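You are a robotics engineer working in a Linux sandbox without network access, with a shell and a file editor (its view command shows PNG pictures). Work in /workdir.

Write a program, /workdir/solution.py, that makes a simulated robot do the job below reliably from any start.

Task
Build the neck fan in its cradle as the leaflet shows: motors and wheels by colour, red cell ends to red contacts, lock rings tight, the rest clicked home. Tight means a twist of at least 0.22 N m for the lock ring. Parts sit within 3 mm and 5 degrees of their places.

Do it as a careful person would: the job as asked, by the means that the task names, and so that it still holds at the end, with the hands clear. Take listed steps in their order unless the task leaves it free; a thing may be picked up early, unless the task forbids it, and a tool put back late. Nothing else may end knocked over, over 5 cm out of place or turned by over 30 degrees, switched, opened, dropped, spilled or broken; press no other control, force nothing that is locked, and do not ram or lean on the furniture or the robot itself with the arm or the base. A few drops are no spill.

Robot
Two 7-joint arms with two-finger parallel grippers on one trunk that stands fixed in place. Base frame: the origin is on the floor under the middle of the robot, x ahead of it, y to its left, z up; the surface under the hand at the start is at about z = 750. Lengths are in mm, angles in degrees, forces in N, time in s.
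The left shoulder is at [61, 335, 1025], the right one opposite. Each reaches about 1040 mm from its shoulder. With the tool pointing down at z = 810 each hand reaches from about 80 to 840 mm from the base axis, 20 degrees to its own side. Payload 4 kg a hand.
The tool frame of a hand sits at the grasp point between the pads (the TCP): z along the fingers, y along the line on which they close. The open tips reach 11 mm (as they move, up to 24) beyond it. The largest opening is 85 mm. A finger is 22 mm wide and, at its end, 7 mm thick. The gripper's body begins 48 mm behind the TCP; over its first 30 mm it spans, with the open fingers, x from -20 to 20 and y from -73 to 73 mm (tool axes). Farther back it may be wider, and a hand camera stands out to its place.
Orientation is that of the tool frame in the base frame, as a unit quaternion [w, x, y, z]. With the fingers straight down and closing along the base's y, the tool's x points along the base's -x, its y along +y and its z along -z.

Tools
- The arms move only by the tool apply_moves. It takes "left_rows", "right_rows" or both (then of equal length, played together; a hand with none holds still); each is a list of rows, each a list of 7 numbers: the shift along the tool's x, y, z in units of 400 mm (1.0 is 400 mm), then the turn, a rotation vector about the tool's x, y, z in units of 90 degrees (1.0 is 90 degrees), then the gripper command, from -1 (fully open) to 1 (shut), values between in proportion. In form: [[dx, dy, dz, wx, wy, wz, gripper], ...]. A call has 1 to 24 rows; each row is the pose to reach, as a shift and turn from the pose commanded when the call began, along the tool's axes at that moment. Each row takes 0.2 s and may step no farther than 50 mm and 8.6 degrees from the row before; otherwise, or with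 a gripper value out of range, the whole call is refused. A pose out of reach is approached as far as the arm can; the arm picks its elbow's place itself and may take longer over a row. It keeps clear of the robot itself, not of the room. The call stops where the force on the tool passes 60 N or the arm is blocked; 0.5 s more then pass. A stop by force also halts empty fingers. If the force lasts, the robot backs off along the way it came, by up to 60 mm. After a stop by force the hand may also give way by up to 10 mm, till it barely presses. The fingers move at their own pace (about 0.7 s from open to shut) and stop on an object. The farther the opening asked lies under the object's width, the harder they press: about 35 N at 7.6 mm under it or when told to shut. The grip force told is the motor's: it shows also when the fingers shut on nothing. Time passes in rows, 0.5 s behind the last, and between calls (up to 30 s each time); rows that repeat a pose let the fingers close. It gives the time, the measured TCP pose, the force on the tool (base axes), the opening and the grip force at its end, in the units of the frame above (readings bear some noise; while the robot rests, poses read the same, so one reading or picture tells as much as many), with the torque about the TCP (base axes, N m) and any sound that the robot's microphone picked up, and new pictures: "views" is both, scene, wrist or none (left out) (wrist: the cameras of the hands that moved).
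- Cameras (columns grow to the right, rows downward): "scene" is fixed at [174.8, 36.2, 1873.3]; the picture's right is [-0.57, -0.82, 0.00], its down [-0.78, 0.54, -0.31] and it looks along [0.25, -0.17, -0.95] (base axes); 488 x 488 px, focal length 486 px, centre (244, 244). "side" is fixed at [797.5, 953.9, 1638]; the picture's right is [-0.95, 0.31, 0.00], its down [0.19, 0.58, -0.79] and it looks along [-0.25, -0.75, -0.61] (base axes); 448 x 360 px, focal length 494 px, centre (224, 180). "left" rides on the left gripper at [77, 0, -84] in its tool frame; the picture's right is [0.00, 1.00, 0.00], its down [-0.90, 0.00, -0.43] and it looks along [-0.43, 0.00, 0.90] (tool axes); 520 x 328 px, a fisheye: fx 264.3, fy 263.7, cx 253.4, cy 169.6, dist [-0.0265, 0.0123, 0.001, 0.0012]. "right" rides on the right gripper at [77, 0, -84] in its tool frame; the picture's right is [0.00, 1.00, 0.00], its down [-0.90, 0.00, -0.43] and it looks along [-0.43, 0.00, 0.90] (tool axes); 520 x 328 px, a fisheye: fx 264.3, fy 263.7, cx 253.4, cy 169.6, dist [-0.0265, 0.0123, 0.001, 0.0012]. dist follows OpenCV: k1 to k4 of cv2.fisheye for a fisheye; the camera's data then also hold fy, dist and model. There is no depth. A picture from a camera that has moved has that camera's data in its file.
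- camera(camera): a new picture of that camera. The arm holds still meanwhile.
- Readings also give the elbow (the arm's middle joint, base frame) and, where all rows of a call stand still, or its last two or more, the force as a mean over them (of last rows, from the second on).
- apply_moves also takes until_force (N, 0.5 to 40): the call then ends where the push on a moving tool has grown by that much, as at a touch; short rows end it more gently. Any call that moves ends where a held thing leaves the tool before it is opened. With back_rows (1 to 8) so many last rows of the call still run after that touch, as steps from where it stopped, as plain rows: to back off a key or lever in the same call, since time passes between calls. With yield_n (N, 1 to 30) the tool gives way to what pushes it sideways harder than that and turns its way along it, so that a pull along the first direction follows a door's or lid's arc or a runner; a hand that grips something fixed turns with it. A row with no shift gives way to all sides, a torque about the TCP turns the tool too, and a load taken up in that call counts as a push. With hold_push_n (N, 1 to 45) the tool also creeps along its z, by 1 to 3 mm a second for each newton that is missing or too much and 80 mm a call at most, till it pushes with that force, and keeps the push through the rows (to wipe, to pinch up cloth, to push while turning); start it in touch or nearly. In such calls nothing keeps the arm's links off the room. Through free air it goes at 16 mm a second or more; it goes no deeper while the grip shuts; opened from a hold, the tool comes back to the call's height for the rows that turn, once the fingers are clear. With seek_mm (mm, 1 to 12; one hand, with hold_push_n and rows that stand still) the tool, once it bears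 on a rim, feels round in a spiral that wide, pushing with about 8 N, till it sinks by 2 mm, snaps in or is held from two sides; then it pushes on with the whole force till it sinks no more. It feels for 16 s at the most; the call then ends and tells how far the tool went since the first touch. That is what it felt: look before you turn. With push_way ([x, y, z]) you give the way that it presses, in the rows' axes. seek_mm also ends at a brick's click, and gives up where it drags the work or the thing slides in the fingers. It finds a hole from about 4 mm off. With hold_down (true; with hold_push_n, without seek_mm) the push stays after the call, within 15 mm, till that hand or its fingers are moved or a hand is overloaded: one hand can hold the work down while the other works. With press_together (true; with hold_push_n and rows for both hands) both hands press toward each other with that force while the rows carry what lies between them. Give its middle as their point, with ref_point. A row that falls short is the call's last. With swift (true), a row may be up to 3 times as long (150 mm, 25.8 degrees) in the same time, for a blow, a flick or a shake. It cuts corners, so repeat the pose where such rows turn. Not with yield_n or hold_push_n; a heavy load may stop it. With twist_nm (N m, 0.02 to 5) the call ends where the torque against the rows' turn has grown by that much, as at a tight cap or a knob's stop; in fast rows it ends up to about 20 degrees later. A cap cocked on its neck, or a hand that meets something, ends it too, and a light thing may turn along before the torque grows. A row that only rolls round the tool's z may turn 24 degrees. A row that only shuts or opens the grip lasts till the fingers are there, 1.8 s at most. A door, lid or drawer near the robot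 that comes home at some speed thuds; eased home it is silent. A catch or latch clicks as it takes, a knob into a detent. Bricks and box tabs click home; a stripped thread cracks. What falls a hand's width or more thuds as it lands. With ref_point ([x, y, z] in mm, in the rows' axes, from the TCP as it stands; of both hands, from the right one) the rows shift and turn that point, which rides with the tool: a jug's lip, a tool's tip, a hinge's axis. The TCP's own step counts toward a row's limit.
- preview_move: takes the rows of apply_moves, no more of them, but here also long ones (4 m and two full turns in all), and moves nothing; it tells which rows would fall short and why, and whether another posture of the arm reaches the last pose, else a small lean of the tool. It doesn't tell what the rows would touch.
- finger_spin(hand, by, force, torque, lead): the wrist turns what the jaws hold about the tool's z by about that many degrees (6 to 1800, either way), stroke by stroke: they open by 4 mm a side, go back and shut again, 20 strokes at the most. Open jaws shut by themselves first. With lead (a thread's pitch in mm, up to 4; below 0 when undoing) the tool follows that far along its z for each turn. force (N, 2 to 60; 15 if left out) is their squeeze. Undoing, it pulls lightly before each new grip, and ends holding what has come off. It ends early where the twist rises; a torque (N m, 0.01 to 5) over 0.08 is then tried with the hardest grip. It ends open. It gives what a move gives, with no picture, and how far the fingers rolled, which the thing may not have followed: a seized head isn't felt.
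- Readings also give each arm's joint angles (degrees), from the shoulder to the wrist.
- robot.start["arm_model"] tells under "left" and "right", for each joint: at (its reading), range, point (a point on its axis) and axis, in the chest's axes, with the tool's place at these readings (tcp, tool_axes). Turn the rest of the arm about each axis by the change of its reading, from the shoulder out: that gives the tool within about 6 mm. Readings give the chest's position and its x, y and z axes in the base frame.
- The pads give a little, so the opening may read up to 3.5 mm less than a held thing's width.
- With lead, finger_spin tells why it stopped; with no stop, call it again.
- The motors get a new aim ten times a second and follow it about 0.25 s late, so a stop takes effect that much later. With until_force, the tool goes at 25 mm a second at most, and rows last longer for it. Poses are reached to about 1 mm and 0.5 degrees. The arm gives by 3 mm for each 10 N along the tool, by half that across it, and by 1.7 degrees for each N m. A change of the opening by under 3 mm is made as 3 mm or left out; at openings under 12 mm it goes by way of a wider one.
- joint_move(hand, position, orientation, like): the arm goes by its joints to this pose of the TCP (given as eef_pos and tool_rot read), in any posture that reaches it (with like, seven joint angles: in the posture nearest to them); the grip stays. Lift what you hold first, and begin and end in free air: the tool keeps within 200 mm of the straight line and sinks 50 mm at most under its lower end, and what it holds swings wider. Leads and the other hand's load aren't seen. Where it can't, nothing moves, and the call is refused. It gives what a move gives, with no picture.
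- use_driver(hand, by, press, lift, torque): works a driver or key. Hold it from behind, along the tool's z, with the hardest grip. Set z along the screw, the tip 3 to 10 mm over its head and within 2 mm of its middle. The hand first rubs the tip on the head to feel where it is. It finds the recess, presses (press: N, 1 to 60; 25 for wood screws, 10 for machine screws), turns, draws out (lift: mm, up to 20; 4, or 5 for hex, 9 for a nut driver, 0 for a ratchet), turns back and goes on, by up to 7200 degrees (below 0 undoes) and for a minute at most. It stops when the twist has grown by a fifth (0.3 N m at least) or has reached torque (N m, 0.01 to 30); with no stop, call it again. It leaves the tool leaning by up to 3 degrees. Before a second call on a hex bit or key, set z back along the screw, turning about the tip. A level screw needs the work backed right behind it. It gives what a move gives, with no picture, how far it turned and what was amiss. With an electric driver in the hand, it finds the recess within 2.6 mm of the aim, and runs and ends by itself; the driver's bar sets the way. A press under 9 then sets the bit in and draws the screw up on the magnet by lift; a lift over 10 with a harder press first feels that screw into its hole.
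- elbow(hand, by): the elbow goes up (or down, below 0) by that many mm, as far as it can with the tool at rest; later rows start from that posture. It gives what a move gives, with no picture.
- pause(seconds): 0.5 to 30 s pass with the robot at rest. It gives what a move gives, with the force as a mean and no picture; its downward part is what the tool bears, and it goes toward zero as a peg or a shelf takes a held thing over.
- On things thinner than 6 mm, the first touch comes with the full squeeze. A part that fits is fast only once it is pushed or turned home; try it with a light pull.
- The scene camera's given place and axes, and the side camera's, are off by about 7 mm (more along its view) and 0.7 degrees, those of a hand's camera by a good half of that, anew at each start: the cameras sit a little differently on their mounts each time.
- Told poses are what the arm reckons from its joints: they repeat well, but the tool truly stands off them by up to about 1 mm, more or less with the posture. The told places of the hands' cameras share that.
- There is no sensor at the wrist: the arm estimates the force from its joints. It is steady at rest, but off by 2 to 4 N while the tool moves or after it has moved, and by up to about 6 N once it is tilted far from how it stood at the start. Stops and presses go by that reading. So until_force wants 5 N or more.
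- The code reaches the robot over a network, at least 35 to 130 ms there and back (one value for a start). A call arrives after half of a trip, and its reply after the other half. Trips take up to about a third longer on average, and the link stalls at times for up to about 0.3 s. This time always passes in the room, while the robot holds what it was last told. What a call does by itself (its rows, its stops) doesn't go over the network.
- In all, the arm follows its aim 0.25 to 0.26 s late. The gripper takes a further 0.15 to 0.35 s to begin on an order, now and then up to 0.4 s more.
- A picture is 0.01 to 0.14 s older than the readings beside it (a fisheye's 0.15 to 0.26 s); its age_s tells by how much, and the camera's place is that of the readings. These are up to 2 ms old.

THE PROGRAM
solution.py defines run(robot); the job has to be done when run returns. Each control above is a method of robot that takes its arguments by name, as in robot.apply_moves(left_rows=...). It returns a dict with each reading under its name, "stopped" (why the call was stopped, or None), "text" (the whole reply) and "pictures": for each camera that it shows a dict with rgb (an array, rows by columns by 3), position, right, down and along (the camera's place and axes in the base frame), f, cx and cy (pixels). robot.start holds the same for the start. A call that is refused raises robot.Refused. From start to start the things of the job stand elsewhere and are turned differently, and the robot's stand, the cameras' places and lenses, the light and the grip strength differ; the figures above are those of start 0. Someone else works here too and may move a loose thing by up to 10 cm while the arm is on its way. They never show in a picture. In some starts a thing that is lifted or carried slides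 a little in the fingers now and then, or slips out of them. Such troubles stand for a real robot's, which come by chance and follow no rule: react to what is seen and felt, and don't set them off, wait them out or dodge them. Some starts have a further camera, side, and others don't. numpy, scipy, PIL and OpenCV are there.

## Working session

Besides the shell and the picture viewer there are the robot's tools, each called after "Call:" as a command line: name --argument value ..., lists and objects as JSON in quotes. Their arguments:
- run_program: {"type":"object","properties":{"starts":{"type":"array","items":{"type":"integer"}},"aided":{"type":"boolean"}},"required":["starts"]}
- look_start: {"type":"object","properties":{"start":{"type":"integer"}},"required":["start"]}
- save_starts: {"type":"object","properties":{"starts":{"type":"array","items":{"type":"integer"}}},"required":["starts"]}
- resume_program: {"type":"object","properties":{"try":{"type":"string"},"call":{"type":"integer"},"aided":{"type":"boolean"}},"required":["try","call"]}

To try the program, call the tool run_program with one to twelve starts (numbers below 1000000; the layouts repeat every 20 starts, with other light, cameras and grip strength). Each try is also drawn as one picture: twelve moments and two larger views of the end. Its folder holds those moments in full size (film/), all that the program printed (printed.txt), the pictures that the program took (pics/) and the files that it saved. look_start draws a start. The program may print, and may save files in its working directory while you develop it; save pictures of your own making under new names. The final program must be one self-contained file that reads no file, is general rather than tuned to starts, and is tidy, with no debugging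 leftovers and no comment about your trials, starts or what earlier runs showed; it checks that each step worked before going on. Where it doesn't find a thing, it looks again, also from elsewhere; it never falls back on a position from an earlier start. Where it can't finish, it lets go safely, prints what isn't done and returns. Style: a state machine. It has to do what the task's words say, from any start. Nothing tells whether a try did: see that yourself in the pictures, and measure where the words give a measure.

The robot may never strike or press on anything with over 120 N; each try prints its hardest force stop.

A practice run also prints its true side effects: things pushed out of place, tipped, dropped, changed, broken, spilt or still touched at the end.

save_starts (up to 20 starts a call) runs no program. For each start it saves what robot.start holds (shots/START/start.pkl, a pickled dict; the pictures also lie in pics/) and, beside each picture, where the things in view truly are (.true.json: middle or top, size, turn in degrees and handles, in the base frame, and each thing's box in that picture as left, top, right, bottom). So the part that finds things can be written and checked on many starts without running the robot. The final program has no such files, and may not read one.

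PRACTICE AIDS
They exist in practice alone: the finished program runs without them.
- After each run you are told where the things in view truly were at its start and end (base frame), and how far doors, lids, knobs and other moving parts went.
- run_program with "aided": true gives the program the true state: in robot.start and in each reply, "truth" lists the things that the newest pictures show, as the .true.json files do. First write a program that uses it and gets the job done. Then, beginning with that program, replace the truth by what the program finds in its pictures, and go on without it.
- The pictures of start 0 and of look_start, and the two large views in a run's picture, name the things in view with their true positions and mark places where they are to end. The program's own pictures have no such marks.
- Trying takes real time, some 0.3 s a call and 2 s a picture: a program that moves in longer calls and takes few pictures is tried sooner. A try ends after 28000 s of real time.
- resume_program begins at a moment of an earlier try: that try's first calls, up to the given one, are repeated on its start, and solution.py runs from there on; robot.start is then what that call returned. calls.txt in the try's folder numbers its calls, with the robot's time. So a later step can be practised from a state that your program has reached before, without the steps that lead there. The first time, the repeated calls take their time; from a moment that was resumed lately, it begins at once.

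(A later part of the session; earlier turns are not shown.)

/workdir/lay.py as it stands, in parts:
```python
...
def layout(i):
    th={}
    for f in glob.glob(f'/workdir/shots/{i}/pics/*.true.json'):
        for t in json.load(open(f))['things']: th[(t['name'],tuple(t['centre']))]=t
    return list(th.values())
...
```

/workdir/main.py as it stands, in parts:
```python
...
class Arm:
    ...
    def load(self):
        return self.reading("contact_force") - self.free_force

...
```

```bash
cd /workdir; ls runs/029_start21 runs/029_start21/film; ls runs/029_start21/pics | tail -5; cat calls.py
```

```text
runs/029_start21:
big.pkl
calls.txt
film
film.png
log.pkl
pics
printed.txt
solution.py
states.pkl
trace.txt

runs/029_start21/film:
00_0s.png
01_48s.png
02_97s.png
03_153s.png
04_242s.png
05_384s.png
06_529s.png
07_830s.png
08_1020s.png
09_1261s.png
10_1474s.png
11_1752s.png
986_right.png
988_right.json
988_right.png
990_right.json
990_right.png
import sys,pickle,glob
d=glob.glob('/workdir/runs/'+sys.argv[1]+'*')[0]; s,L=pickle.load(open(d+'/log.pkl','rb')); base=int(sys.argv[4]) if len(sys.argv)>4 else 0
for i in range(int(sys.argv[2]),int(sys.argv[3])+1):
    c,kw,r,rd=L[i-1-base][:4]; side='left' if 'left_rows' in kw or 'left' in (kw.get('hand'),kw.get('camera')) else 'right'
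    print(i,c[:6],side[0],*[f"{k[:5]}={len(v) if isinstance(v,list) else v}" for k,v in kw.items() if k not in('views','hand','camera')],rd[side+'_eef_pos'],'o',rd[side+'_opening'],'g',rd[side+'_grip_force'],'F',rd[side+'_contact_force'],(r.get('stopped') or '')[:45],*[l for l in r['text'].split('\n') if l.startswith('heard')])
```

```bash
cd /workdir; sed -n 1,8p runs/029_start21/trace.txt | cut -c1-600; sed -n 200,230p runs/029_start21/trace.txt | cut -c1-200; ls runs/029_start21/pics | grep png | awk -F_ '$1>=460 && $1<=500' | tr '\n' ' '; cat lay.py; cat mos.py
```

```text
locate #0 t=0
survey #0 t=0
  calib left q 0.75 band [549.8, 20.9, 0.02] mount [0.56, 0.58, -1.3] [-0.41, 0.2, 0.22]
     #49 right hand out of reach, approached as far as the arm can: row 1
  calib right q 0.82 band [548.89, 21.04, 0.05] mount [-0.22, 2.88, 2.42] [-0.22, 0.43, 0.16]
  parts red motor 349,-19 0.98 | blue motor 336,176 0.98 | red wheel 328,-223 1.00 | blue wheel 387,211 1.00 | intake grille 404,369 1.00 | intake grille 500,-383 1.00 | lock ring 660,342 1.00 | lock ring 582,-340 1.00 | cell 563,217 1.00 | cell 493,-137 1.00 | arm cover 507,397 1.00 | arm cover 561,-241 1.00 | switch board 268,153 0.99 | switch cover 733,-220 1.00
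plan #50 t=71
==  red motor (red side) right cost 0.46 from [349.0, -19.0, 750.0, -0.0] gy 225.0 goal [-68.0, -96.0, 11.0, -0.0, -0.0]
check #434 t=710
plan #439 t=715
==  cell (blue side) left cost 8.60 from [563.0, 217.0, 750.0, -180.0] gy 0.00 goal [68.0, -12.0, 5.0, -90.0, -0.0]
inspect #439 t=715
  fit 1 [564.45, 216.32, 752.0, -177.04, -0.0] q 0.73 
  fit 1 [561.05, 216.56, 752.0, -179.16, -0.0] q 0.60 
  fit 2 [563.04, 216.62, 753.8, -179.13, -6.97] q 0.63 TRUE [564.0, 216.0, 763.0] y-89.0 t7 z[750.0, 775.0]
grasp #445 t=723
    descended err [-0.07, 0.07, 0.45]
  opening 18.20 held [0.64, 0.0, -30.8, -0.0, -6.73]
carry #448 t=727
align #450 t=731
  held fit moved [-0.28, -0.0, 0.0] q 0.75 TRUE moved [-0.4, -0.2, -0.4] tilt 1
  band [549.69, 20.41, 0.17] 
insert #451 t=731
    descended err [-0.14, 0.54, -0.63]
check #456 t=737
     #460 heard: snap
plan #463 t=745
==  cell (red side) left cost 14.71 from [493.0, -137.0, 750.0, 20.0] gy 180.00 goal [-68.0, -12.0, 5.0, -90.0, -0.0]
inspect #463 t=745
  fit 1 [492.46, -136.88, 752.0, 18.28, -0.0] q 0.80 
  fit 1 [493.65, -137.37, 752.0, 17.88, -0.0] q 0.73 
  fit 2 [492.63, -137.63, 750.0, 17.94, 0.0] q 0.77 TRUE [492.0, -138.0, 759.0] y108.0 t0 z[750.0, 768.0]
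grasp #467 t=750
    touch [492.4, -137.7, 785.3]
    descended err [-0.23, -0.07, 4.91]
  pinch False width 18.00 opening 32.00
  opening 32.00 held None
plan #473 t=757
==  cell (red side) left cost 13.64 from [493.0, -138.0, 750.0, 18.0] gy 180.00 goal [-68.0, -12.0, 5.0, -90.0, -0.0]
463_right.png 465_right.png 471_right.png 490_left.png 492_left.png 498_left.png import json,glob,pickle
def layout(i):
    th={}
    for f in glob.glob(f'/workdir/shots/{i}/pics/*.true.json'):
        for t in json.load(open(f))['things']: th[(t['name'],tuple(t['centre']))]=t
    return list(th.values())
if __name__=='__main__':
    ab={'intake grille':'G','red motor':'Mr','blue motor':'Mb','red blower wheel':'Wr','blue blower wheel':'Wb','lock ring':'R','battery cell':'C','arm cover':'A','switch board':'B','switch cover':'S','cell rest':'rest','neck band':'BAND'}
    for i in range(20):
        L=sorted(layout(i),key=lambda t:ab.get(t['name'],t['name']))
        print(i,' '.join(f"{ab.get(t['name'],t['name'])}:{t['centre'][0]:.0f},{t['centre'][1]:.0f}"+(f"/{t['yaw']:.0f}" if ab.get(t['name']) in('C','A','B','S','rest',None) else '')+(f"z{t['centre'][2]:.0f}t{t['tilt']}" if t['name']=='battery cell' else '') for t in L))
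import sys,cv2,numpy as np,glob
# mos.py out cols scale files...
out,cols,sc=sys.argv[1],int(sys.argv[2]),float(sys.argv[3])
crop=None; fs=sys.argv[4:]
if fs[0].startswith('crop='): crop=[int(x) for x in fs[0][5:].split(',')]; fs=fs[1:]
ims=[]
for f in fs:
    im=cv2.imread(f)
    if crop: im=im[crop[1]:crop[3],crop[0]:crop[2]]
    im=cv2.resize(im,None,fx=sc,fy=sc,interpolation=cv2.INTER_CUBIC if sc>1 else cv2.INTER_AREA)
    cv2.putText(im,f.split('/')[-1][:-4],(3,12),0,0.45,(0,255,255),1)
    ims.append(im)
H=max(i.shape[0] for i in ims);W=max(i.shape[1] for i in ims)
rows=-(-len(ims)//cols)
M=np.zeros((rows*H,cols*W,3),np.uint8)
for k,i in enumerate(ims): M[k//cols*H:k//cols*H+i.shape[0],k%cols*W:k%cols*W+i.shape[1]]=i
cv2.imwrite(out,M)
```

View /workdir/runs/029_start21/film/07_830s.png

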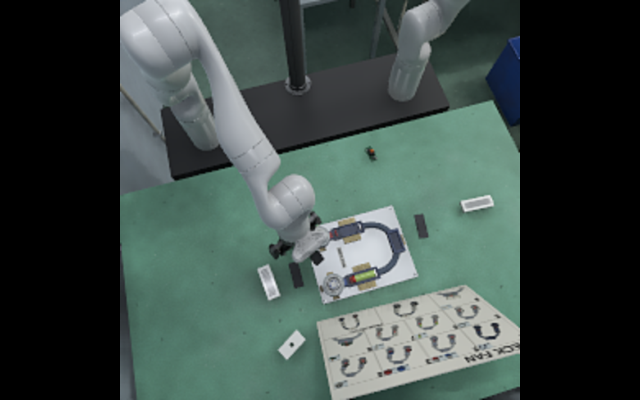

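```bash
cd /workdir; ls runs/029_start21/pics | grep png | awk -F_ '$1>=430 && $1<=560' | tr '\n' ' '; grep -n 'camera' runs/029_start21/calls.txt | sed -n 40,62p | cut -c1-100; python3 - <<'E'
import pickle,cv2,numpy as np
s,L=pickle.load(open('runs/029_start21/log.pkl','rb'))
ims=[]
for i in range(463,537):
    if L[i][0]=='camera' and (i<470 or 522<i):
        p=list(L[i][2]['pictures'].values())[0]; im=p['rgb'][...,::-1].copy(); cv2.putText(im,str(i+1),(3,14),0,.5,(0,255,255)); ims.append(im)
ims=ims[:4]
cv2.imwrite('v/a.png',np.vstack([np.hstack(ims[:2]),np.hstack(ims[2:4])]))
from lay import layout
for t in layout(21):
    if 'cell' in t['name'] or 'band' in t['name']: print(t['name'],t['centre'],t['yaw'],t['tilt'],t['foot_top_z'],t.get('size'))
E
```

```text
433_left.png 435_left.png 442_left.png 463_right.png 465_right.png 471_right.png 490_left.png 492_left.png 498_left.png 513_left.png 515_left.png 523_left.png 525_left.png 530_left.png 532_left.png 540_left.png 542_left.png 544_left.png 546_left.png 548_left.png 550_left.png 554_right.png 556_right.png 558_right.png 560_right.png 149:149 194.8 s camera
151:151 196.6 s camera
153:153 198.4 s camera
155:155 201.7 s camera
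157:157 204.5 s camera
159:159 207.3 s camera
178:178 242.4 s camera
180:180 244.2 s camera
182:182 246.0 s camera
184:184 248.5 s camera
186:186 250.3 s camera
188:188 252.1 s camera
191:191 257.2 s camera
193:193 259.0 s camera
195:195 260.8 s camera
197:197 263.4 s camera
199:199 265.2 s camera
201:201 267.0 s camera
204:204 275.6 s camera
206:206 278.4 s camera
208:208 281.2 s camera
228:228 332.5 s camera
230:230 334.2 s camera
battery cell [492.0, -138.0, 759.0] 108.0 0 [750.0, 768.0] [18.0, 65.0, 18.0]
battery cell [564.0, 216.0, 763.0] -89.0 7 [750.0, 775.0] [18.0, 65.0, 18.0]
cell rest [560.0, -165.0, 754.0] 0.0 0 [750.0, 758.0] [72.0, 28.0, 8.0]
cell rest [524.0, 220.0, 754.0] -8.0 0 [750.0, 758.0] [72.0, 28.0, 8.0]
```

View /workdir/v/a.png

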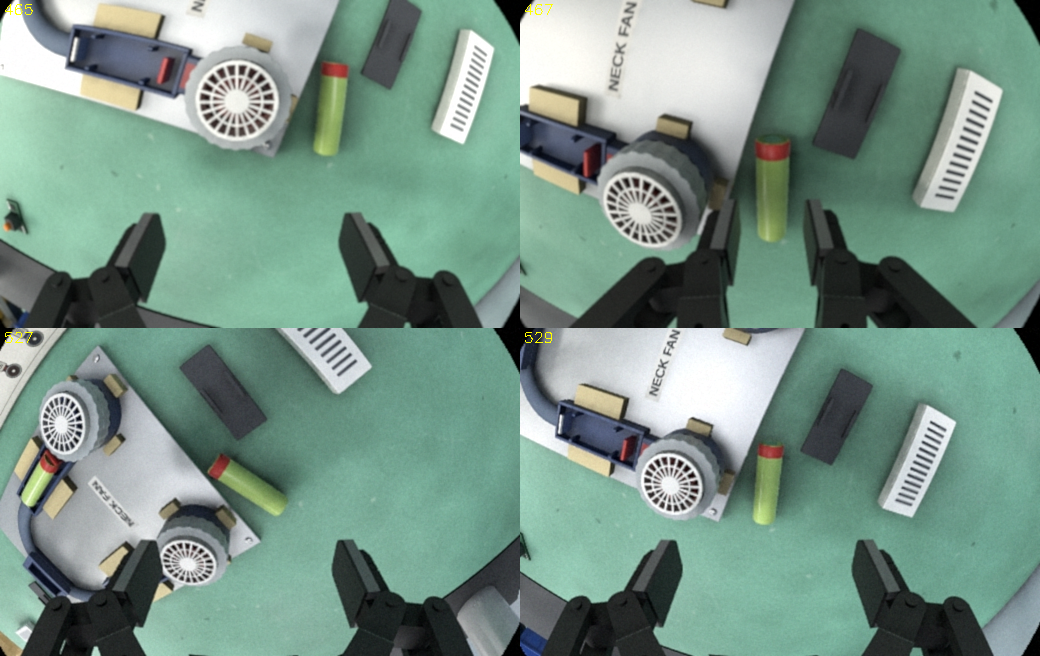

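```bash
cd /workdir; for s in 30 35 38; do echo "=== $s"; grep -v '^  fit\|^plan\|^carry\|^align\|^grasp\|^  band\|^insert\|^check\|^inspect\|heard: snap' runs/029_start$s/trace.txt | awk '/THROW/{n=0;delete a} {a[n++]=$0} END{for(i=0;i<n&&i<32;i++)print a[i]}' | cut -c1-190; done
```

```text
=== 30
   ! THROW at [498.0, 94.0] pitch 70
hunt #93 t=127
  leads [[501.0, 23.0], [498.0, 92.0], [448.0, 186.0]]
identify #119 t=156
  lie at [501.0, 23.0] 3 floors [750.0, 758.0, 774.0] -> [501.3, 21.6, 765.9] tilt 89 q 0.71 col 0.52 TRUE [502.0, 22.0, 767.0] y162.0 t90 z[755.0, 779.0]
rescue #126 t=169
    touch [502.8, 25.4, 795.3]
    descended err [0.33, 0.11, 10.09]
  pinch False width 17.45 opening 31.20
    touch [502.2, 25.7, 794.7]
    descended err [-0.27, 0.41, 9.49]
  pinch False width 17.45 opening 31.60
    touch [503.2, 24.4, 795.0]
    descended err [0.73, -0.89, 9.79]
  pinch False width 17.45 opening 31.60
hunt #156 t=225
  leads [[501.0, 23.0], [501.0, 22.0]]
identify #181 t=250
     #188 left hand out of reach, approached as far as the arm can: row 1
  lie at [501.0, 23.0] 3 floors [750.0, 758.0, 774.0] -> [501.5, 21.4, 766.4] tilt 89 q 0.76 col 0.53 TRUE [502.0, 22.0, 767.0] y162.0 t90 z[754.0, 779.0]
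rescue #189 t=265
    touch [502.8, 25.3, 795.2]
    descended err [0.16, 0.22, 9.47]
  pinch False width 17.42 opening 31.60
    touch [503.4, 24.7, 795.0]
    descended err [0.76, -0.38, 9.27]
  pinch False width 17.42 opening 31.60
    touch [502.8, 25.0, 795.0]
    descended err [0.16, -0.08, 9.27]
  pinch False width 17.42 opening 31.60
hunt #220 t=322
  leads [[501.0, 23.0], [501.0, 21.0]]
=== 35
   ! THROW at [501.0, -69.0] pitch 70
     #574 stopped in row 8 (right hand): the held thing left the tool; the commanded pose is now the measured one
hunt #575 t=884
  leads [[528.0, -117.0], [502.0, -69.0], [325.0, -110.0]]
identify #602 t=913
     #608 right hand out of reach, approached as far as the arm can: row 1
  lie at [528.0, -117.0] 3 floors [750.0, 758.0, 766.0, 798.0] -> [527.4, -117.3, 777.1] tilt 115 q 0.75 col 1.00 TRUE [527.0, -117.0, 777.0] y21.0 t116 z[758.0, 797.0]
rescue #609 t=924
    touch [529.5, -126.6, 822.8]
    descended err [-0.33, 0.29, 24.44]
  pinch False width 28.74 opening 43.20
    touch [529.5, -126.5, 822.7]
    descended err [-0.33, 0.39, 24.34]
  pinch False width 28.74 opening 42.40
    touch [529.8, -127.1, 822.5]
    descended err [-0.03, -0.21, 24.14]
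  pinch False width 28.74 opening 42.40
hunt #638 t=995
  leads [[528.0, -117.0], [515.0, -126.0], [527.0, -117.0]]
identify #665 t=1023
  lie at [528.0, -117.0] 3 floors [750.0, 758.0, 766.0, 798.0] -> [527.3, -117.1, 777.1] tilt 115 q 0.75 col 1.00 TRUE [527.0, -117.0, 777.0] y21.0 t116 z[758.0, 797.0]
rescue #671 t=1032
    touch [526.5, -117.8, 823.0]
    descended err [0.36, -0.22, 24.5]
  pinch False width 28.73 opening 42.80
    touch [526.9, -117.5, 822.6]
    descended err [0.76, 0.08, 24.1]
  pinch False width 28.73 opening 43.20
    touch [526.3, -118.1, 822.5]
    descended err [0.16, -0.52, 24.0]
  pinch False width 28.73 opening 43.20
hunt #700 t=1102
=== 38
   ! THROW at [600.0, 410.0] pitch 70
hunt #693 t=1013
  leads [[645.0, 63.0], [506.0, 64.0], [589.0, 65.0], [650.0, 396.0], [454.0, 60.0], [600.0, 409.0], [661.0, 449.0]]
identify #718 t=1039
  lie at [645.0, 63.0] 3 floors [750.0, 758.0, 766.0, 782.0] -> [644.3, 55.9, 762.6] tilt 100 q 0.63 col 0.41 TRUE [650.0, 392.0, 759.0] y162.0 t100 z[746.0, 772.0]
rescue #726 t=1053
    touch [633.4, 56.4, 802.3]
    descended err [0.58, -0.03, 22.13]
  pinch False width 52.75 opening 67.20
    touch [633.4, 56.6, 802.1]
    descended err [0.58, 0.17, 21.93]
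  pinch False width 52.75 opening 66.90
hunt #744 t=1102
  leads [[646.0, 65.0], [506.0, 64.0], [589.0, 64.0], [453.0, 64.0], [650.0, 396.0], [644.0, 56.0]]
identify #771 t=1132
  lie at [646.0, 65.0] 3 floors [750.0, 758.0, 766.0, 782.0] -> [646.9, 63.8, 779.1] tilt 3 q 0.60 col 0.40 TRUE [650.0, 392.0, 759.0] y162.0 t100 z[746.0, 772.0]
rescue #778 t=1146
    touch [647.1, 62.9, 808.8]
    descended err [0.19, -0.8, 6.73]
  pinch False width 16.00 opening 30.00
    touch [647.4, 63.8, 808.6]
    descended err [0.52, 0.11, 6.53]
  pinch False width 16.00 opening 29.70
    touch [647.4, 63.7, 808.7]
    descended err [0.49, -0.0, 6.63]
  pinch False width 16.00 opening 30.00
hunt #817 t=1229
  leads [[645.0, 64.0], [506.0, 64.0], [452.0, 64.0], [589.0, 64.0], [650.0, 396.0], [647.0, 64.0]]
identify #843 t=1256
  lie at [645.0, 64.0] 3 floors [750.0, 758.0, 766.0, 782.0] -> [648.3, 65.9, 786.6] tilt 104 q 0.75 col 0.36 TRUE [650.0, 392.0, 759.0] y162.0 t100 z[746.0, 772.0]
rescue #851 t=1271
    descended err [0.2, -0.33, -0.15]
```

```bash
cd /workdir; cat > lastv.py <<'E'
# lastv.py out run:state:nth ... : pictures taken in that state (nth occurrence, negative from the end)
import sys,pickle,cv2,numpy as np,glob
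rows=[]
for a in sys.argv[2:]:
    run,c0,n=a.split(':'); s,L=pickle.load(open(glob.glob(f'runs/{run}*')[0]+'/log.pkl','rb')); ims=[]
    for i in range(int(c0),len(L)):
        if L[i][0]=='camera':
            im=list(L[i][2]['pictures'].values())[0]['rgb'][...,::-1].copy(); cv2.putText(im,f'{run} {i+1}',(3,14),0,.5,(0,255,255)); ims.append(im)
            if len(ims)==int(n): break
    rows+=ims
if len(rows)%2: rows.append(rows[0]*0)
cv2.imwrite(sys.argv[1],np.vstack([np.hstack(rows[i:i+2]) for i in range(0,len(rows),2)]))
E
for s in 30 35 38; do grep '^identify' runs/029_start$s/trace.txt | tail -2; done
```

```text
identify #809 t=1214
identify #872 t=1310
identify #1287 t=2031
identify #1349 t=2130
identify #1418 t=2200
identify #1471 t=2287
```

```bash
cd /workdir; python3 lastv.py v/a.png 029_start30:119:2 029_start35:602:2 029_start38:718:2; sed -n 1,6p runs/029_start38/trace.txt | cut -c1-200;  grep -v '^  fit\|^plan\|^carry\|^align\|^grasp\|^  band\|^insert\|^check\|^inspect\|heard: snap\|touch\|descended' runs/029_start38/trace.txt | tail -50 | cut -c1-170 | head -30
```

```text
locate #0 t=0
survey #0 t=0
     #17 left hand out of reach, approached as far as the arm can: row 1
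     #22 left hand out of reach, approached as far as the arm can: row 1
  calib left q 0.88 band [549.49, 70.41, -0.04] mount [0.32, 1.06, -2.75] [-0.08, -0.07, 0.6]
  calib right q 0.76 band [549.66, 71.34, 0.01] mount [2.77, -3.34, -7.78] [0.07, 0.17, 0.31]
rescue #1116 t=1718
  pinch False width 50.33 opening 64.10
  pinch False width 50.33 opening 64.40
hunt #1136 t=1766
  leads [[646.0, 63.0], [506.0, 64.0], [589.0, 64.0], [650.0, 396.0], [653.0, 376.0], [507.0, 63.0]]
identify #1163 t=1794
  lie at [646.0, 63.0] 3 floors [750.0, 758.0, 766.0, 782.0] -> [646.8, 63.4, 779.4] tilt 3 q 0.59 col 0.41 TRUE [650.0, 392.0, 759.0] y162.0 t100 z[746.0, 772.0]
rescue #1170 t=1807
  pinch False width 16.00 opening 30.00
  pinch False width 16.00 opening 30.00
  pinch False width 16.00 opening 30.00
hunt #1211 t=1880
  leads [[645.0, 61.0], [507.0, 64.0], [589.0, 64.0], [650.0, 396.0], [657.0, 376.0], [647.0, 63.0]]
identify #1237 t=1907
  lie at [645.0, 61.0] 3 floors [750.0, 758.0, 766.0, 782.0] -> [644.0, 55.9, 757.6] tilt 102 q 0.75 col 0.52 TRUE [650.0, 392.0, 759.0] y162.0 t100 z[746.0, 772.0]
rescue #1245 t=1923
  pinch False width 50.52 opening 64.40
  pinch False width 50.52 opening 64.40
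hunt #1263 t=1964
  leads [[645.0, 62.0], [507.0, 64.0], [589.0, 64.0], [650.0, 396.0], [454.0, 60.0], [644.0, 56.0]]
identify #1290 t=1993
  lie at [645.0, 62.0] 3 floors [750.0, 758.0, 766.0, 782.0] -> [647.3, 63.2, 778.4] tilt 3 q 0.57 col 0.25 TRUE [650.0, 392.0, 759.0] y162.0 t100 z[746.0, 772.0]
rescue #1298 t=2007
  pinch False width 16.00 opening 30.00
  pinch False width 16.00 opening 30.00
  pinch False width 16.00 opening 30.00
hunt #1339 t=2083
  leads [[645.0, 64.0], [506.0, 64.0], [589.0, 64.0], [453.0, 64.0], [650.0, 396.0], [647.0, 63.0]]
identify #1365 t=2110
  lie at [645.0, 64.0] 3 floors [750.0, 758.0, 766.0, 782.0] -> [648.0, 64.3, 785.9] tilt 103 q 0.70 col 0.37 TRUE [650.0, 392.0, 759.0] y162.0 t100 z[746.0, 772.0]
```

View /workdir/v/a.png

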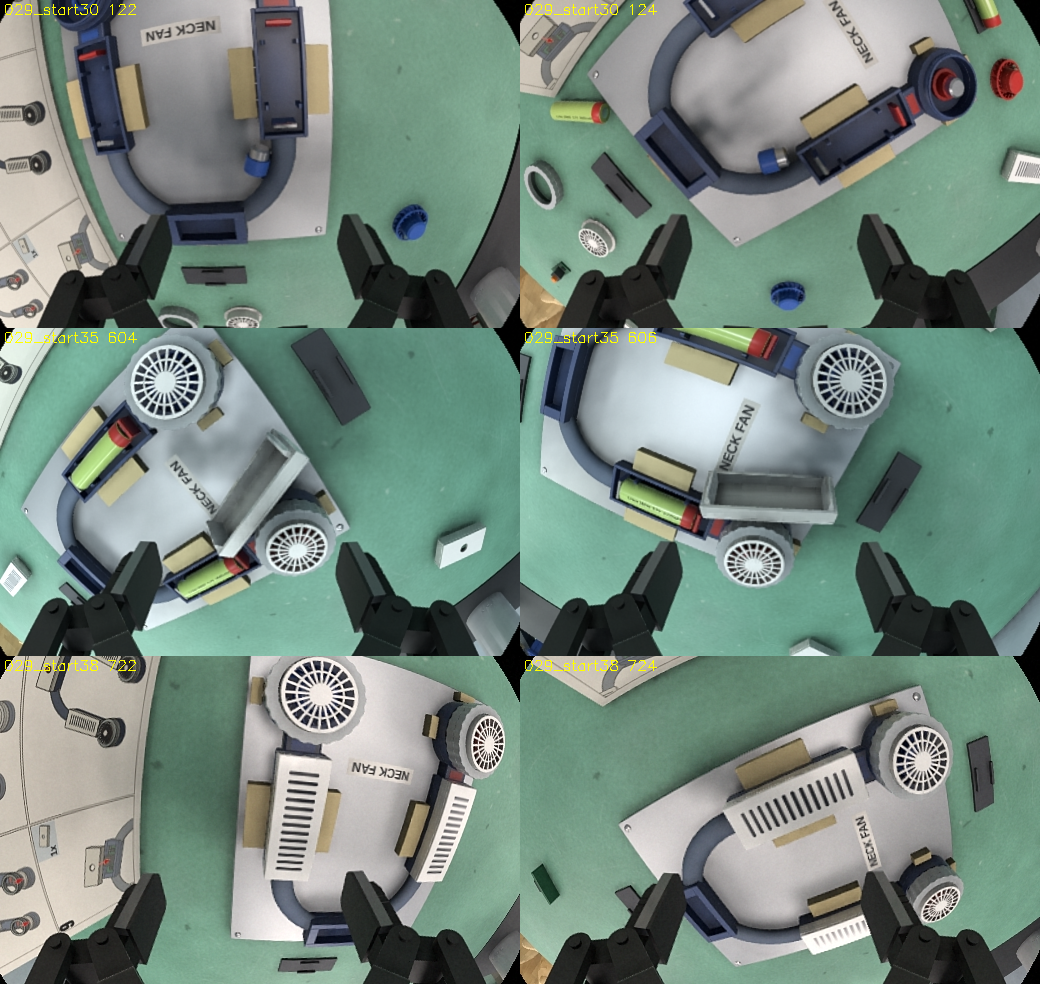

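```bash
cd /workdir; for s in 20 22 24 33 37 35 38; do echo "=== $s"; grep 'lie at\|way\|pinch\|THROW\|==\|left the tool\|^survey\|^search' runs/029_start$s/trace.txt | awk '/==/{last=$2" "$3" "$4; if(f)print "   next:",last; f=0; next} /THROW/{f=1; print last,$0; next} {print}' | sed 's/floors \[[^]]*\]//; s/\.0,/,/g; s/\.0\]/]/g; s/  */ /g; s/; the commanded.*//' | cut -c1-150 | head -$([ $s = 35 -o $s = 38 ] && echo 22 || echo 50); done
```

```text
=== 20
survey #0 t=0
search #52 t=80
blue wheel (blue ! THROW at [544, 15] pitch -50
 lie at [555, 113] 3 -> [554.7, 112.1, 759.9] tilt 1 q 0.54 col 1.00 TRUE [554, 112, 761] y108.0 t0 z[750, 772]
 next: blue wheel (blue
 #266 stopped in row 5 (left hand): the held thing left the tool
 lie at [574, 120] 3 -> [574, 119, 757.9] tilt 1 q 0.82 col 1.00 TRUE [574, 119, 759] y-158.0 t0 z[750, 768]
lock ring (blue ! THROW at [600, -378] pitch 70
 lie at [601, -420] 3 -> [601.9, -418.8, 767.1] tilt 20 q 0.87 col 0.73 TRUE [602, -419, 767] y-109.0 t20 z[746, 788]
 pinch True width 58.00 opening 59.80
 way right cost 8.01 grip [601, -419, 784, -176, -0] release [368, -16, 750, 136, -0] tilt 0
 lie at [369, -12] 3 -> [369.6, -14.2, 757.7] tilt 0 q 0.76 col 0.66 TRUE [369, -14, 758] y-162.0 t0 z[750, 766]
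 next: lock ring (blue
 #483 stopped in row 2 (right hand): the held thing left the tool
 lie at [647, -317] 3 -> [644.7, -316, 763] tilt 1 q 0.82 col 0.81 TRUE [645, -316, 763] y-77.0 t1 z[754, 772]
 pinch True width 18.00 opening 18.00
 way right cost 9.48 grip [645, -316, 784, -167, -0] release [368, -16, 750, -44, -0] tilt 0
 lie at [370, -14] 3 -> [368.9, -15.1, 758.8] tilt 3 q 0.78 col 0.72 TRUE [369, -15, 759] y46.0 t0 z[750, 768]
cell (red side) ! THROW at [382, -31] pitch 70
 lie at [300, -161] 3 -> [299.5, -160.9, 759] tilt 1 q 0.88 col 0.73 TRUE [299, -161, 759] y-36.0 t170 z[749, 770]
 next: cell (blue side)
cell (blue side) ! THROW at [451, -151] pitch 70
 lie at [195, -296] 3 -> [192.6, -295.1, 759.1] tilt 6 q 0.80 col 0.79 TRUE [193, -295, 759] y-172.0 t133 z[747, 772]
 pinch True width 18.00 opening 18.00
 way right cost 11.80 grip [202, -293, 781, -83, -2] release [368, -16, 750, -44, -0] tilt 0
 lie at [371, -12] 3 -> [370.9, -12.1, 759.3] tilt 2 q 0.78 col 0.69 TRUE [370, -12, 759] y-134.0 t132 z[747, 772]
 next: cell (red side)
 #866 stopped in row 12 (left hand): the held thing left the tool
 lie at [535, 28] 3 -> [536.4, 24.4, 764] tilt 106 q 0.45 col 0.96 TRUE [533, 30, 759] y-173.0 t100 z[746, 772]
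 lie at [646, -136] 3 -> [644.3, -141.3, 765.2] tilt 100 q 0.72 col 0.30 TRUE [533, 30, 759] y-173.0 t100 z[746, 772]
 pinch False width 51.03 opening 65.20
 pinch False width 51.03 opening 64.80
 lie at [535, 28] 3 -> [537.1, 24.3, 763.5] tilt 106 q 0.45 col 0.97 TRUE [533, 30, 759] y-173.0 t100 z[746, 772]
 lie at [646, -136] 3 -> [644.2, -136, 763.8] tilt 100 q 0.77 col 0.30 TRUE [533, 30, 759] y-173.0 t100 z[746, 772]
 pinch False width 50.91 opening 65.20
 pinch False width 50.91 opening 64.80
 lie at [535, 28] 3 -> [537.2, 24.6, 764.4] tilt 105 q 0.46 col 0.96 TRUE [533, 30, 759] y-173.0 t100 z[746, 772]
 lie at [646, -134] 3 -> [645, -129.7, 766.9] tilt 99 q 0.81 col 0.30 TRUE [533, 30, 759] y-173.0 t100 z[746, 772]
 pinch False width 50.94 opening 64.80
 pinch False width 50.94 opening 65.20
 lie at [535, 28] 3 -> [537.1, 24.4, 763.5] tilt 105 q 0.46 col 0.96 TRUE [533, 30, 759] y-173.0 t100 z[746, 772]
 lie at [646, -136] 3 -> [646.7, -139.7, 777.1] tilt 101 q 0.77 col 0.26 TRUE [533, 30, 759] y-173.0 t100 z[746, 772]
 pinch False width 50.19 opening 64.40
 pinch False width 50.19 opening 64.80
 lie at [535, 28] 3 -> [537.1, 24.1, 764] tilt 106 q 0.44 col 0.96 TRUE [533, 30, 759] y-173.0 t100 z[746, 772]
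 lie at [646, -136] 3 -> [644.3, -133.5, 763.9] tilt 100 q 0.84 col 0.29 TRUE [533, 30, 759] y-173.0 t100 z[746, 772]
 pinch False width 50.00 opening 64.40
 pinch False width 50.00 opening 64.10
 lie at [535, 28] 3 -> [537.5, 24.3, 764.8] tilt 106 q 0.46 col 0.97 TRUE [533, 30, 759] y-173.0 t100 z[746, 772]
 lie at [646, -136] 3 -> [644.4, -128.5, 763.5] tilt 100 q 0.84 col 0.27 TRUE [533, 30, 759] y-173.0 t100 z[746, 772]
=== 22
survey #0 t=0
intake grille (blue ! THROW at [600, -237] pitch -50
 lie at [601, -237] 3 -> [583.2, -225.2, 777.6] tilt 73 q 0.03 col 0.00 TRUE [509, -280, 775] y-158.0 t174 z[763, 787]
 lie at [585, -379] 3 -> [601.3, -380.4, 759.1] tilt 180 q 0.00 col 0.00 TRUE [509, -280, 775] y-158.0 t174 z[763, 787]
survey #240 t=297
survey #267 t=332
 next: intake grille (blue
search #295 t=381
 lie at [500, -287] 3 -> [503.4, -281.4, 774.3] tilt 105 q 0.45 col 0.99 TRUE [509, -280, 775] y-158.0 t174 z[763, 787]
 lie at [510, -273] 3 -> [501.5, -280.9, 766.1] tilt 176 q 0.51 col 0.99 TRUE [509, -280, 775] y-158.0 t174 z[763, 787]
 #341 stopped in row 1 (right hand): the held thing left the tool
 lie at [533, -359] 3 -> [530.9, -341.4, 760] tilt 175 q 0.37 col 0.62 TRUE [550, -378, 768] y-166.0 t150 z[744, 792]
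 lie at [498, -268] 3 -> [513.6, -271.3, 758.7] tilt 180 q 0.01 col 0.00 TRUE [550, -378, 768] y-166.0 t150 z[744, 792]
 lie at [501, -281] 3 -> [520, -288.8, 762.5] tilt 179 q 0.05 col 0.05 TRUE [550, -378, 768] y-166.0 t150 z[744, 792]
survey #389 t=524
search #419 t=573
 lie at [548, -381] 3 -> [549.9, -378.7, 765.9] tilt 164 q 0.58 col 0.99 TRUE [550, -378, 768] y-166.0 t150 z[744, 792]
 pinch True width 50.53 opening 47.20
 way right cost 8.39 grip [551, -380, 787, 149, -0] release [386, -88, 750, 127, -0] tilt 0
 lie at [384, -80] 3 -> [384.1, -79.9, 761.9] tilt 176 q 0.63 col 0.98 TRUE [384, -80, 759] y163.0 t180 z[750, 768]
 pinch True width 50.59 opening 48.40
 way right cost 3.82 grip [378, -70, 777, -60, -52] release [378, -70, 750, 120, 72] tilt 72
 lie at [374, -68] 3 -> [372.1, -67.3, 758.3] tilt 0 q 0.85 col 0.99 TRUE [372, -67, 759] y65.0 t0 z[750, 768]
 #749 stopped in row 6 (right hand): the held thing left the tool
 lie at [436, -376] 3 -> [435.5, -376.1, 759] tilt 1 q 0.97 col 0.97 TRUE [435, -376, 759] y87.0 t0 z[750, 769]
 pinch True width 33.90 opening 33.90
 way right cost 8.00 grip [435, -376, 782, 177, -0] release [368, -16, 750, 136, -0] tilt 0
 lie at [368, -15] 3 -> [368.6, -14.7, 759.6] tilt 1 q 0.80 col 0.98 TRUE [368, -15, 759] y46.0 t0 z[750, 769]
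arm cover (blue ! THROW at [441, -8] pitch 70
 lie at [315, -13] 3 -> [314.1, -12.8, 758.4] tilt 179 q 0.83 col 0.96 TRUE [314, -13, 759] y121.0 t180 z[750, 768]
 pinch True width 33.97 opening 33.90
 way left cost 1.16 grip [326, -5, 775, -149, -52] release [326, -5, 750, 31, 72] tilt 72
 lie at [324, -5] 3 -> [325.2, -5, 759.3] tilt 1 q 0.89 col 0.97 TRUE [325, -5, 759] y-59.0 t0 z[750, 769]
 next: arm cover (blue
=== 24
survey #0 t=0
switch cover (nape) ! THROW at [445, -68] pitch -50
 lie at [397, -61] 3 -> [396.4, -61.8, 759.6] tilt 0 q 0.93 col 0.93 TRUE [396, -62, 759] y-6.0 t0 z[750, 769]
 pinch True width 33.90 opening 33.90
 way left cost 8.22 grip [396, -62, 783, 174, -0] release [278, -52, 750, 30, -0] tilt 0
 lie at [278, -52] 3 -> [279.1, -51.8, 759.3] tilt 0 q 0.86 col 0.99 TRUE [279, -52, 759] y-151.0 t0 z[750, 769]
 next: switch cover (nape)
=== 33
survey #0 t=0
red motor (red ! THROW at [436, -179] pitch 70
 lie at [429, -96] 3 -> [425, -94.8, 758.3] tilt 88 q 0.58 col 0.63 TRUE [425, -95, 759] y58.0 t90 z[747, 771]
 pinch True width 17.49 opening 17.50
 way right cost 10.19 grip [428, -97, 778, 151, -0] release [476, -322, 750, 91, -0] tilt 0
 lie at [306, -165] 3 -> [310.3, -158.4, 759.4] tilt 86 q 0.48 col 1.00 TRUE [476, -318, 759] y1.0 t90 z[746, 771]
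 lie at [477, -319] 3 -> [475.8, -317.5, 757.8] tilt 92 q 0.69 col 0.57 TRUE [476, -318, 759] y1.0 t90 z[746, 771]
 pinch True width 17.45 opening 18.20
 way right cost 0.24 grip [476, -312, 779, -88, -30] release [476, -312, 750, 92, 62] tilt 62
 lie at [306, -165] 3 -> [312.6, -162.7, 759.3] tilt 81 q 0.48 col 1.00 TRUE [476, -333, 761] y-121.0 t0 z[750, 771]
 lie at [476, -332] 3 -> [475.8, -332.1, 760.3] tilt 1 q 0.74 col 0.36 TRUE [476, -333, 761] y-121.0 t0 z[750, 771]
 next: red motor (red
blue motor (blue ! THROW at [447, -26] pitch -50
 lie at [306, -164] 3 -> [299.7, -165.3, 768.6] tilt 114 q 0.48 col 0.00 TRUE [229, 35, 759] y-129.0 t90 z[749, 769]
 lie at [227, 38] 3 -> [229.2, 35.2, 757.4] tilt 92 q 0.56 col 0.49 TRUE [229, 35, 759] y-129.0 t90 z[749, 769]
 pinch True width 17.43 opening 17.50
 way left cost 8.04 grip [226, 38, 777, 141, -0] release [278, -52, 750, -150, -0] tilt 0
 lie at [307, -165] 3 -> [304.2, -156.9, 762.9] tilt 105 q 0.51 col 0.00 TRUE [280, -50, 759] y-60.0 t90 z[748, 769]
 lie at [278, -52] 3 -> [279.5, -50.5, 757.5] tilt 92 q 0.64 col 0.50 TRUE [280, -50, 759] y-60.0 t90 z[748, 769]
 pinch True width 17.42 opening 17.50
 way left cost 0.01 grip [285, -48, 779, -151, -30] release [285, -48, 750, 29, 62] tilt 62
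 lie at [307, -166] 3 -> [314.2, -165.1, 758.9] tilt 92 q 0.49 col 0.00 TRUE [265, -57, 761] y43.0 t0 z[750, 771]
 lie at [268, -57] 3 -> [264.8, -56.7, 760.7] tilt 1 q 0.80 col 0.44 TRUE [265, -57, 761] y43.0 t0 z[750, 771]
 next: blue motor (blue
red wheel (red ! THROW at [380, -161] pitch 70
 lie at [371, -131] 3 -> [372.7, -130.9, 759.6] tilt 180 q 0.91 col 1.00 TRUE [372, -131, 761] y-130.0 t180 z[750, 772]
 pinch True width 41.00 opening 40.90
 way right cost 1.41 grip [363, -122, 777, -43, -52] release [363, -122, 750, 137, 72] tilt 72
 lie at [369, -141] 3 -> [367.8, -127.8, 760.4] tilt 1 q 0.82 col 1.00 TRUE [368, -128, 761] y50.0 t0 z[750, 772]
 next: red wheel (red
cell (red side) ! THROW at [579, 77] pitch 70
 lie at [609, -38] 3 -> [608.3, -34.5, 779.2] tilt 11 q 0.79 col 0.68 TRUE [609, -35, 780] y80.0 t79 z[762, 798]
 pinch True width 18.00 opening 18.50
 way left cost 8.91 grip [608, -34, 801, 123, -0] release [278, -52, 750, 30, -0] tilt 0
 lie at [271, -44] 3 -> [271.1, -43, 758.6] tilt 1 q 0.80 col 0.77 TRUE [271, -43, 759] y-58.0 t20 z[748, 771]
 next: cell (blue side)
cell (blue side) ! THROW at [388, -42] pitch -50
 lie at [365, -75] 3 -> [365.4, -75.6, 758.5] tilt 1 q 0.76 col 0.78 TRUE [365, -75, 759] y-40.0 t0 z[750, 768]
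 next: cell (blue side)
 #861 stopped in row 13 (right hand): the held thing left the tool
 lie at [550, -187] 3 -> [549.8, -185.9, 759.3] tilt 1 q 0.83 col 0.78 TRUE [550, -186, 759] y-88.0 t0 z[750, 768]
 pinch True width 18.00 opening 18.20
 way right cost 14.45 grip [550, -186, 781, -178, -0] release [350, 2, 750, -41, -0] tilt 0
 lie at [348, -3] 3 -> [346.9, -3.6, 758.5] tilt 1 q 0.84 col 0.77 TRUE [347, -4, 759] y49.0 t30 z[747, 771]
arm cover (red ! THROW at [511, 163] pitch 70
 lie at [437, 99] 3 -> [439.6, 98.3, 759.9] tilt 6 q 0.86 col 1.00 TRUE [439, 98, 761] y129.0 t6 z[750, 772]
 pinch True width 33.90 opening 34.60
 way right cost 8.11 grip [440, 98, 783, -141, -0] release [350, 2, 750, 139, -0] tilt 0
 #1023 stopped in row 2 (right hand): the held thing left the tool
 lie at [407, 180] 3 -> [407.3, 179.9, 758.7] tilt 180 q 0.86 col 0.97 TRUE [407, 180, 759] y-73.0 t180 z[750, 768]
=== 37
survey #0 t=0
intake grille (blue ! THROW at [600, -241] pitch -50
 lie at [590, -252] 3 -> [591.2, -253.6, 763.2] tilt 11 q 0.87 col 0.99 TRUE [591, -253, 763] y-163.0 t11 z[749, 776]
 pinch True width 42.80 opening 42.80
 way right cost 8.01 grip [591, -254, 786, -159, -0] release [368, -16, 750, 136, -0] tilt 0
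 lie at [369, -16] 3 -> [367.7, -16.2, 758.5] tilt 0 q 0.84 col 0.98 TRUE [367, -16, 759] y131.0 t0 z[750, 768]
 next: intake grille (blue
arm cover (blue ! THROW at [478, -216] pitch 70
 lie at [458, -325] 3 -> [458.9, -325.6, 759.2] tilt 1 q 0.98 col 0.98 TRUE [459, -325, 759] y-15.0 t0 z[750, 769]
 next: arm cover (blue
=== 35
survey #0 t=0
red motor (red ! THROW at [472, -146] pitch 70
 lie at [302, -445] 3 -> [304.4, -449.1, 757.5] tilt 90 q 0.59 col 0.40 TRUE [304, -449, 759] y-125.0 t90 z[747, 772]
 pinch True width 17.44 opening 17.60
 way right cost 8.14 grip [301, -447, 777, 144, -0] release [368, 2, 750, -43, -0] tilt 0
 lie at [368, 2] 3 -> [365.1, 3.7, 758.9] tilt 85 q 0.53 col 0.67 TRUE [365, 4, 759] y47.0 t90 z[746, 771]
 pinch True width 17.48 opening 18.00
 way right cost 0.12 grip [362, 6, 779, -41, -23] release [362, 6, 750, 139, 62] tilt 62
 lie at [378, -9] 3 -> [376.1, -9.2, 759.5] tilt 2 q 0.64 col 0.32 TRUE [376, -9, 761] y-166.0 t0 z[750, 771]
 next: red motor (red
intake grille (blue ! THROW at [586, -333] pitch 70
 lie at [612, -423] 3 -> [612.3, -423.1, 758.3] tilt 0 q 0.85 col 0.99 TRUE [612, -423, 759] y-152.0 t0 z[750, 768]
 next: intake grille (blue
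arm cover (blue ! THROW at [501, -69] pitch 70
 #574 stopped in row 8 (right hand): the held thing left the tool
 lie at [528, -117] 3 -> [527.4, -117.3, 777.1] tilt 115 q 0.75 col 1.00 TRUE [527, -117, 777] y21.0 t116 z[758, 797]
 pinch False width 28.74 opening 43.20
 pinch False width 28.74 opening 42.40
 pinch False width 28.74 opening 42.40
 lie at [528, -117] 3 -> [527.3, -117.1, 777.1] tilt 115 q 0.75 col 1.00 TRUE [527, -117, 777] y21.0 t116 z[758, 797]
 pinch False width 28.73 opening 42.80
 pinch False width 28.73 opening 43.20
=== 38
survey #0 t=0
search #55 t=84
blue motor (blue ! THROW at [580, 131] pitch 70
 lie at [547, 136] 3 -> [546.9, 137.4, 765.7] tilt 90 q 0.85 col 0.59 TRUE [548, 138, 767] y-22.0 t90 z[754, 780]
 pinch True width 17.43 opening 17.60
 way right cost 9.31 grip [545, 134, 785, -113, -0] release [512, -394, 750, -98, -0] tilt 0
 lie at [513, -391] 3 -> [512.9, -389, 757.8] tilt 90 q 0.58 col 0.60 TRUE [513, -390, 759] y-8.0 t90 z[746, 771]
 pinch True width 17.42 opening 17.60
 way right cost 0.17 grip [514, -384, 779, -99, -28] release [514, -384, 750, 81, 62] tilt 62
 lie at [511, -403] 3 -> [510.1, -403.9, 760.6] tilt 2 q 0.64 col 0.40 TRUE [510, -405, 761] y137.0 t0 z[750, 771]
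 next: blue motor (blue
red wheel (red ! THROW at [387, -30] pitch 70
 lie at [441, -94] 3 -> [437.4, -91.8, 764.4] tilt 129 q 0.78 col 1.00 TRUE [438, -92, 765] y89.0 t131 z[737, 793]
 pinch True width 40.98 opening 41.20
 way left cost 9.16 grip [442, -94, 785, 155, -0] release [278, -52, 750, 30, -0] tilt 0
 lie at [280, -52] 3 -> [283.8, -50.2, 763.3] tilt 132 q 0.84 col 1.00 TRUE [284, -50, 765] y-36.0 t131 z[737, 793]
 pinch True width 40.98 opening 40.90
 way left cost 0.01 grip [291, -46, 778, -149, -52] release [291, -46, 750, 31, 62] tilt 62
 lie at [280, -51] 3 -> [277.5, -52.4, 760.7] tilt 0 q 0.67 col 1.00 TRUE [278, -52, 761] y91.0 t0 z[750, 772]
 next: red wheel (red
switch board (nape) ! THROW at [600, 410] pitch 70
 lie at [645, 63] 3 -> [644.3, 55.9, 762.6] tilt 100 q 0.63 col 0.41 TRUE [650, 392, 759] y162.0 t100 z[746, 772]
```

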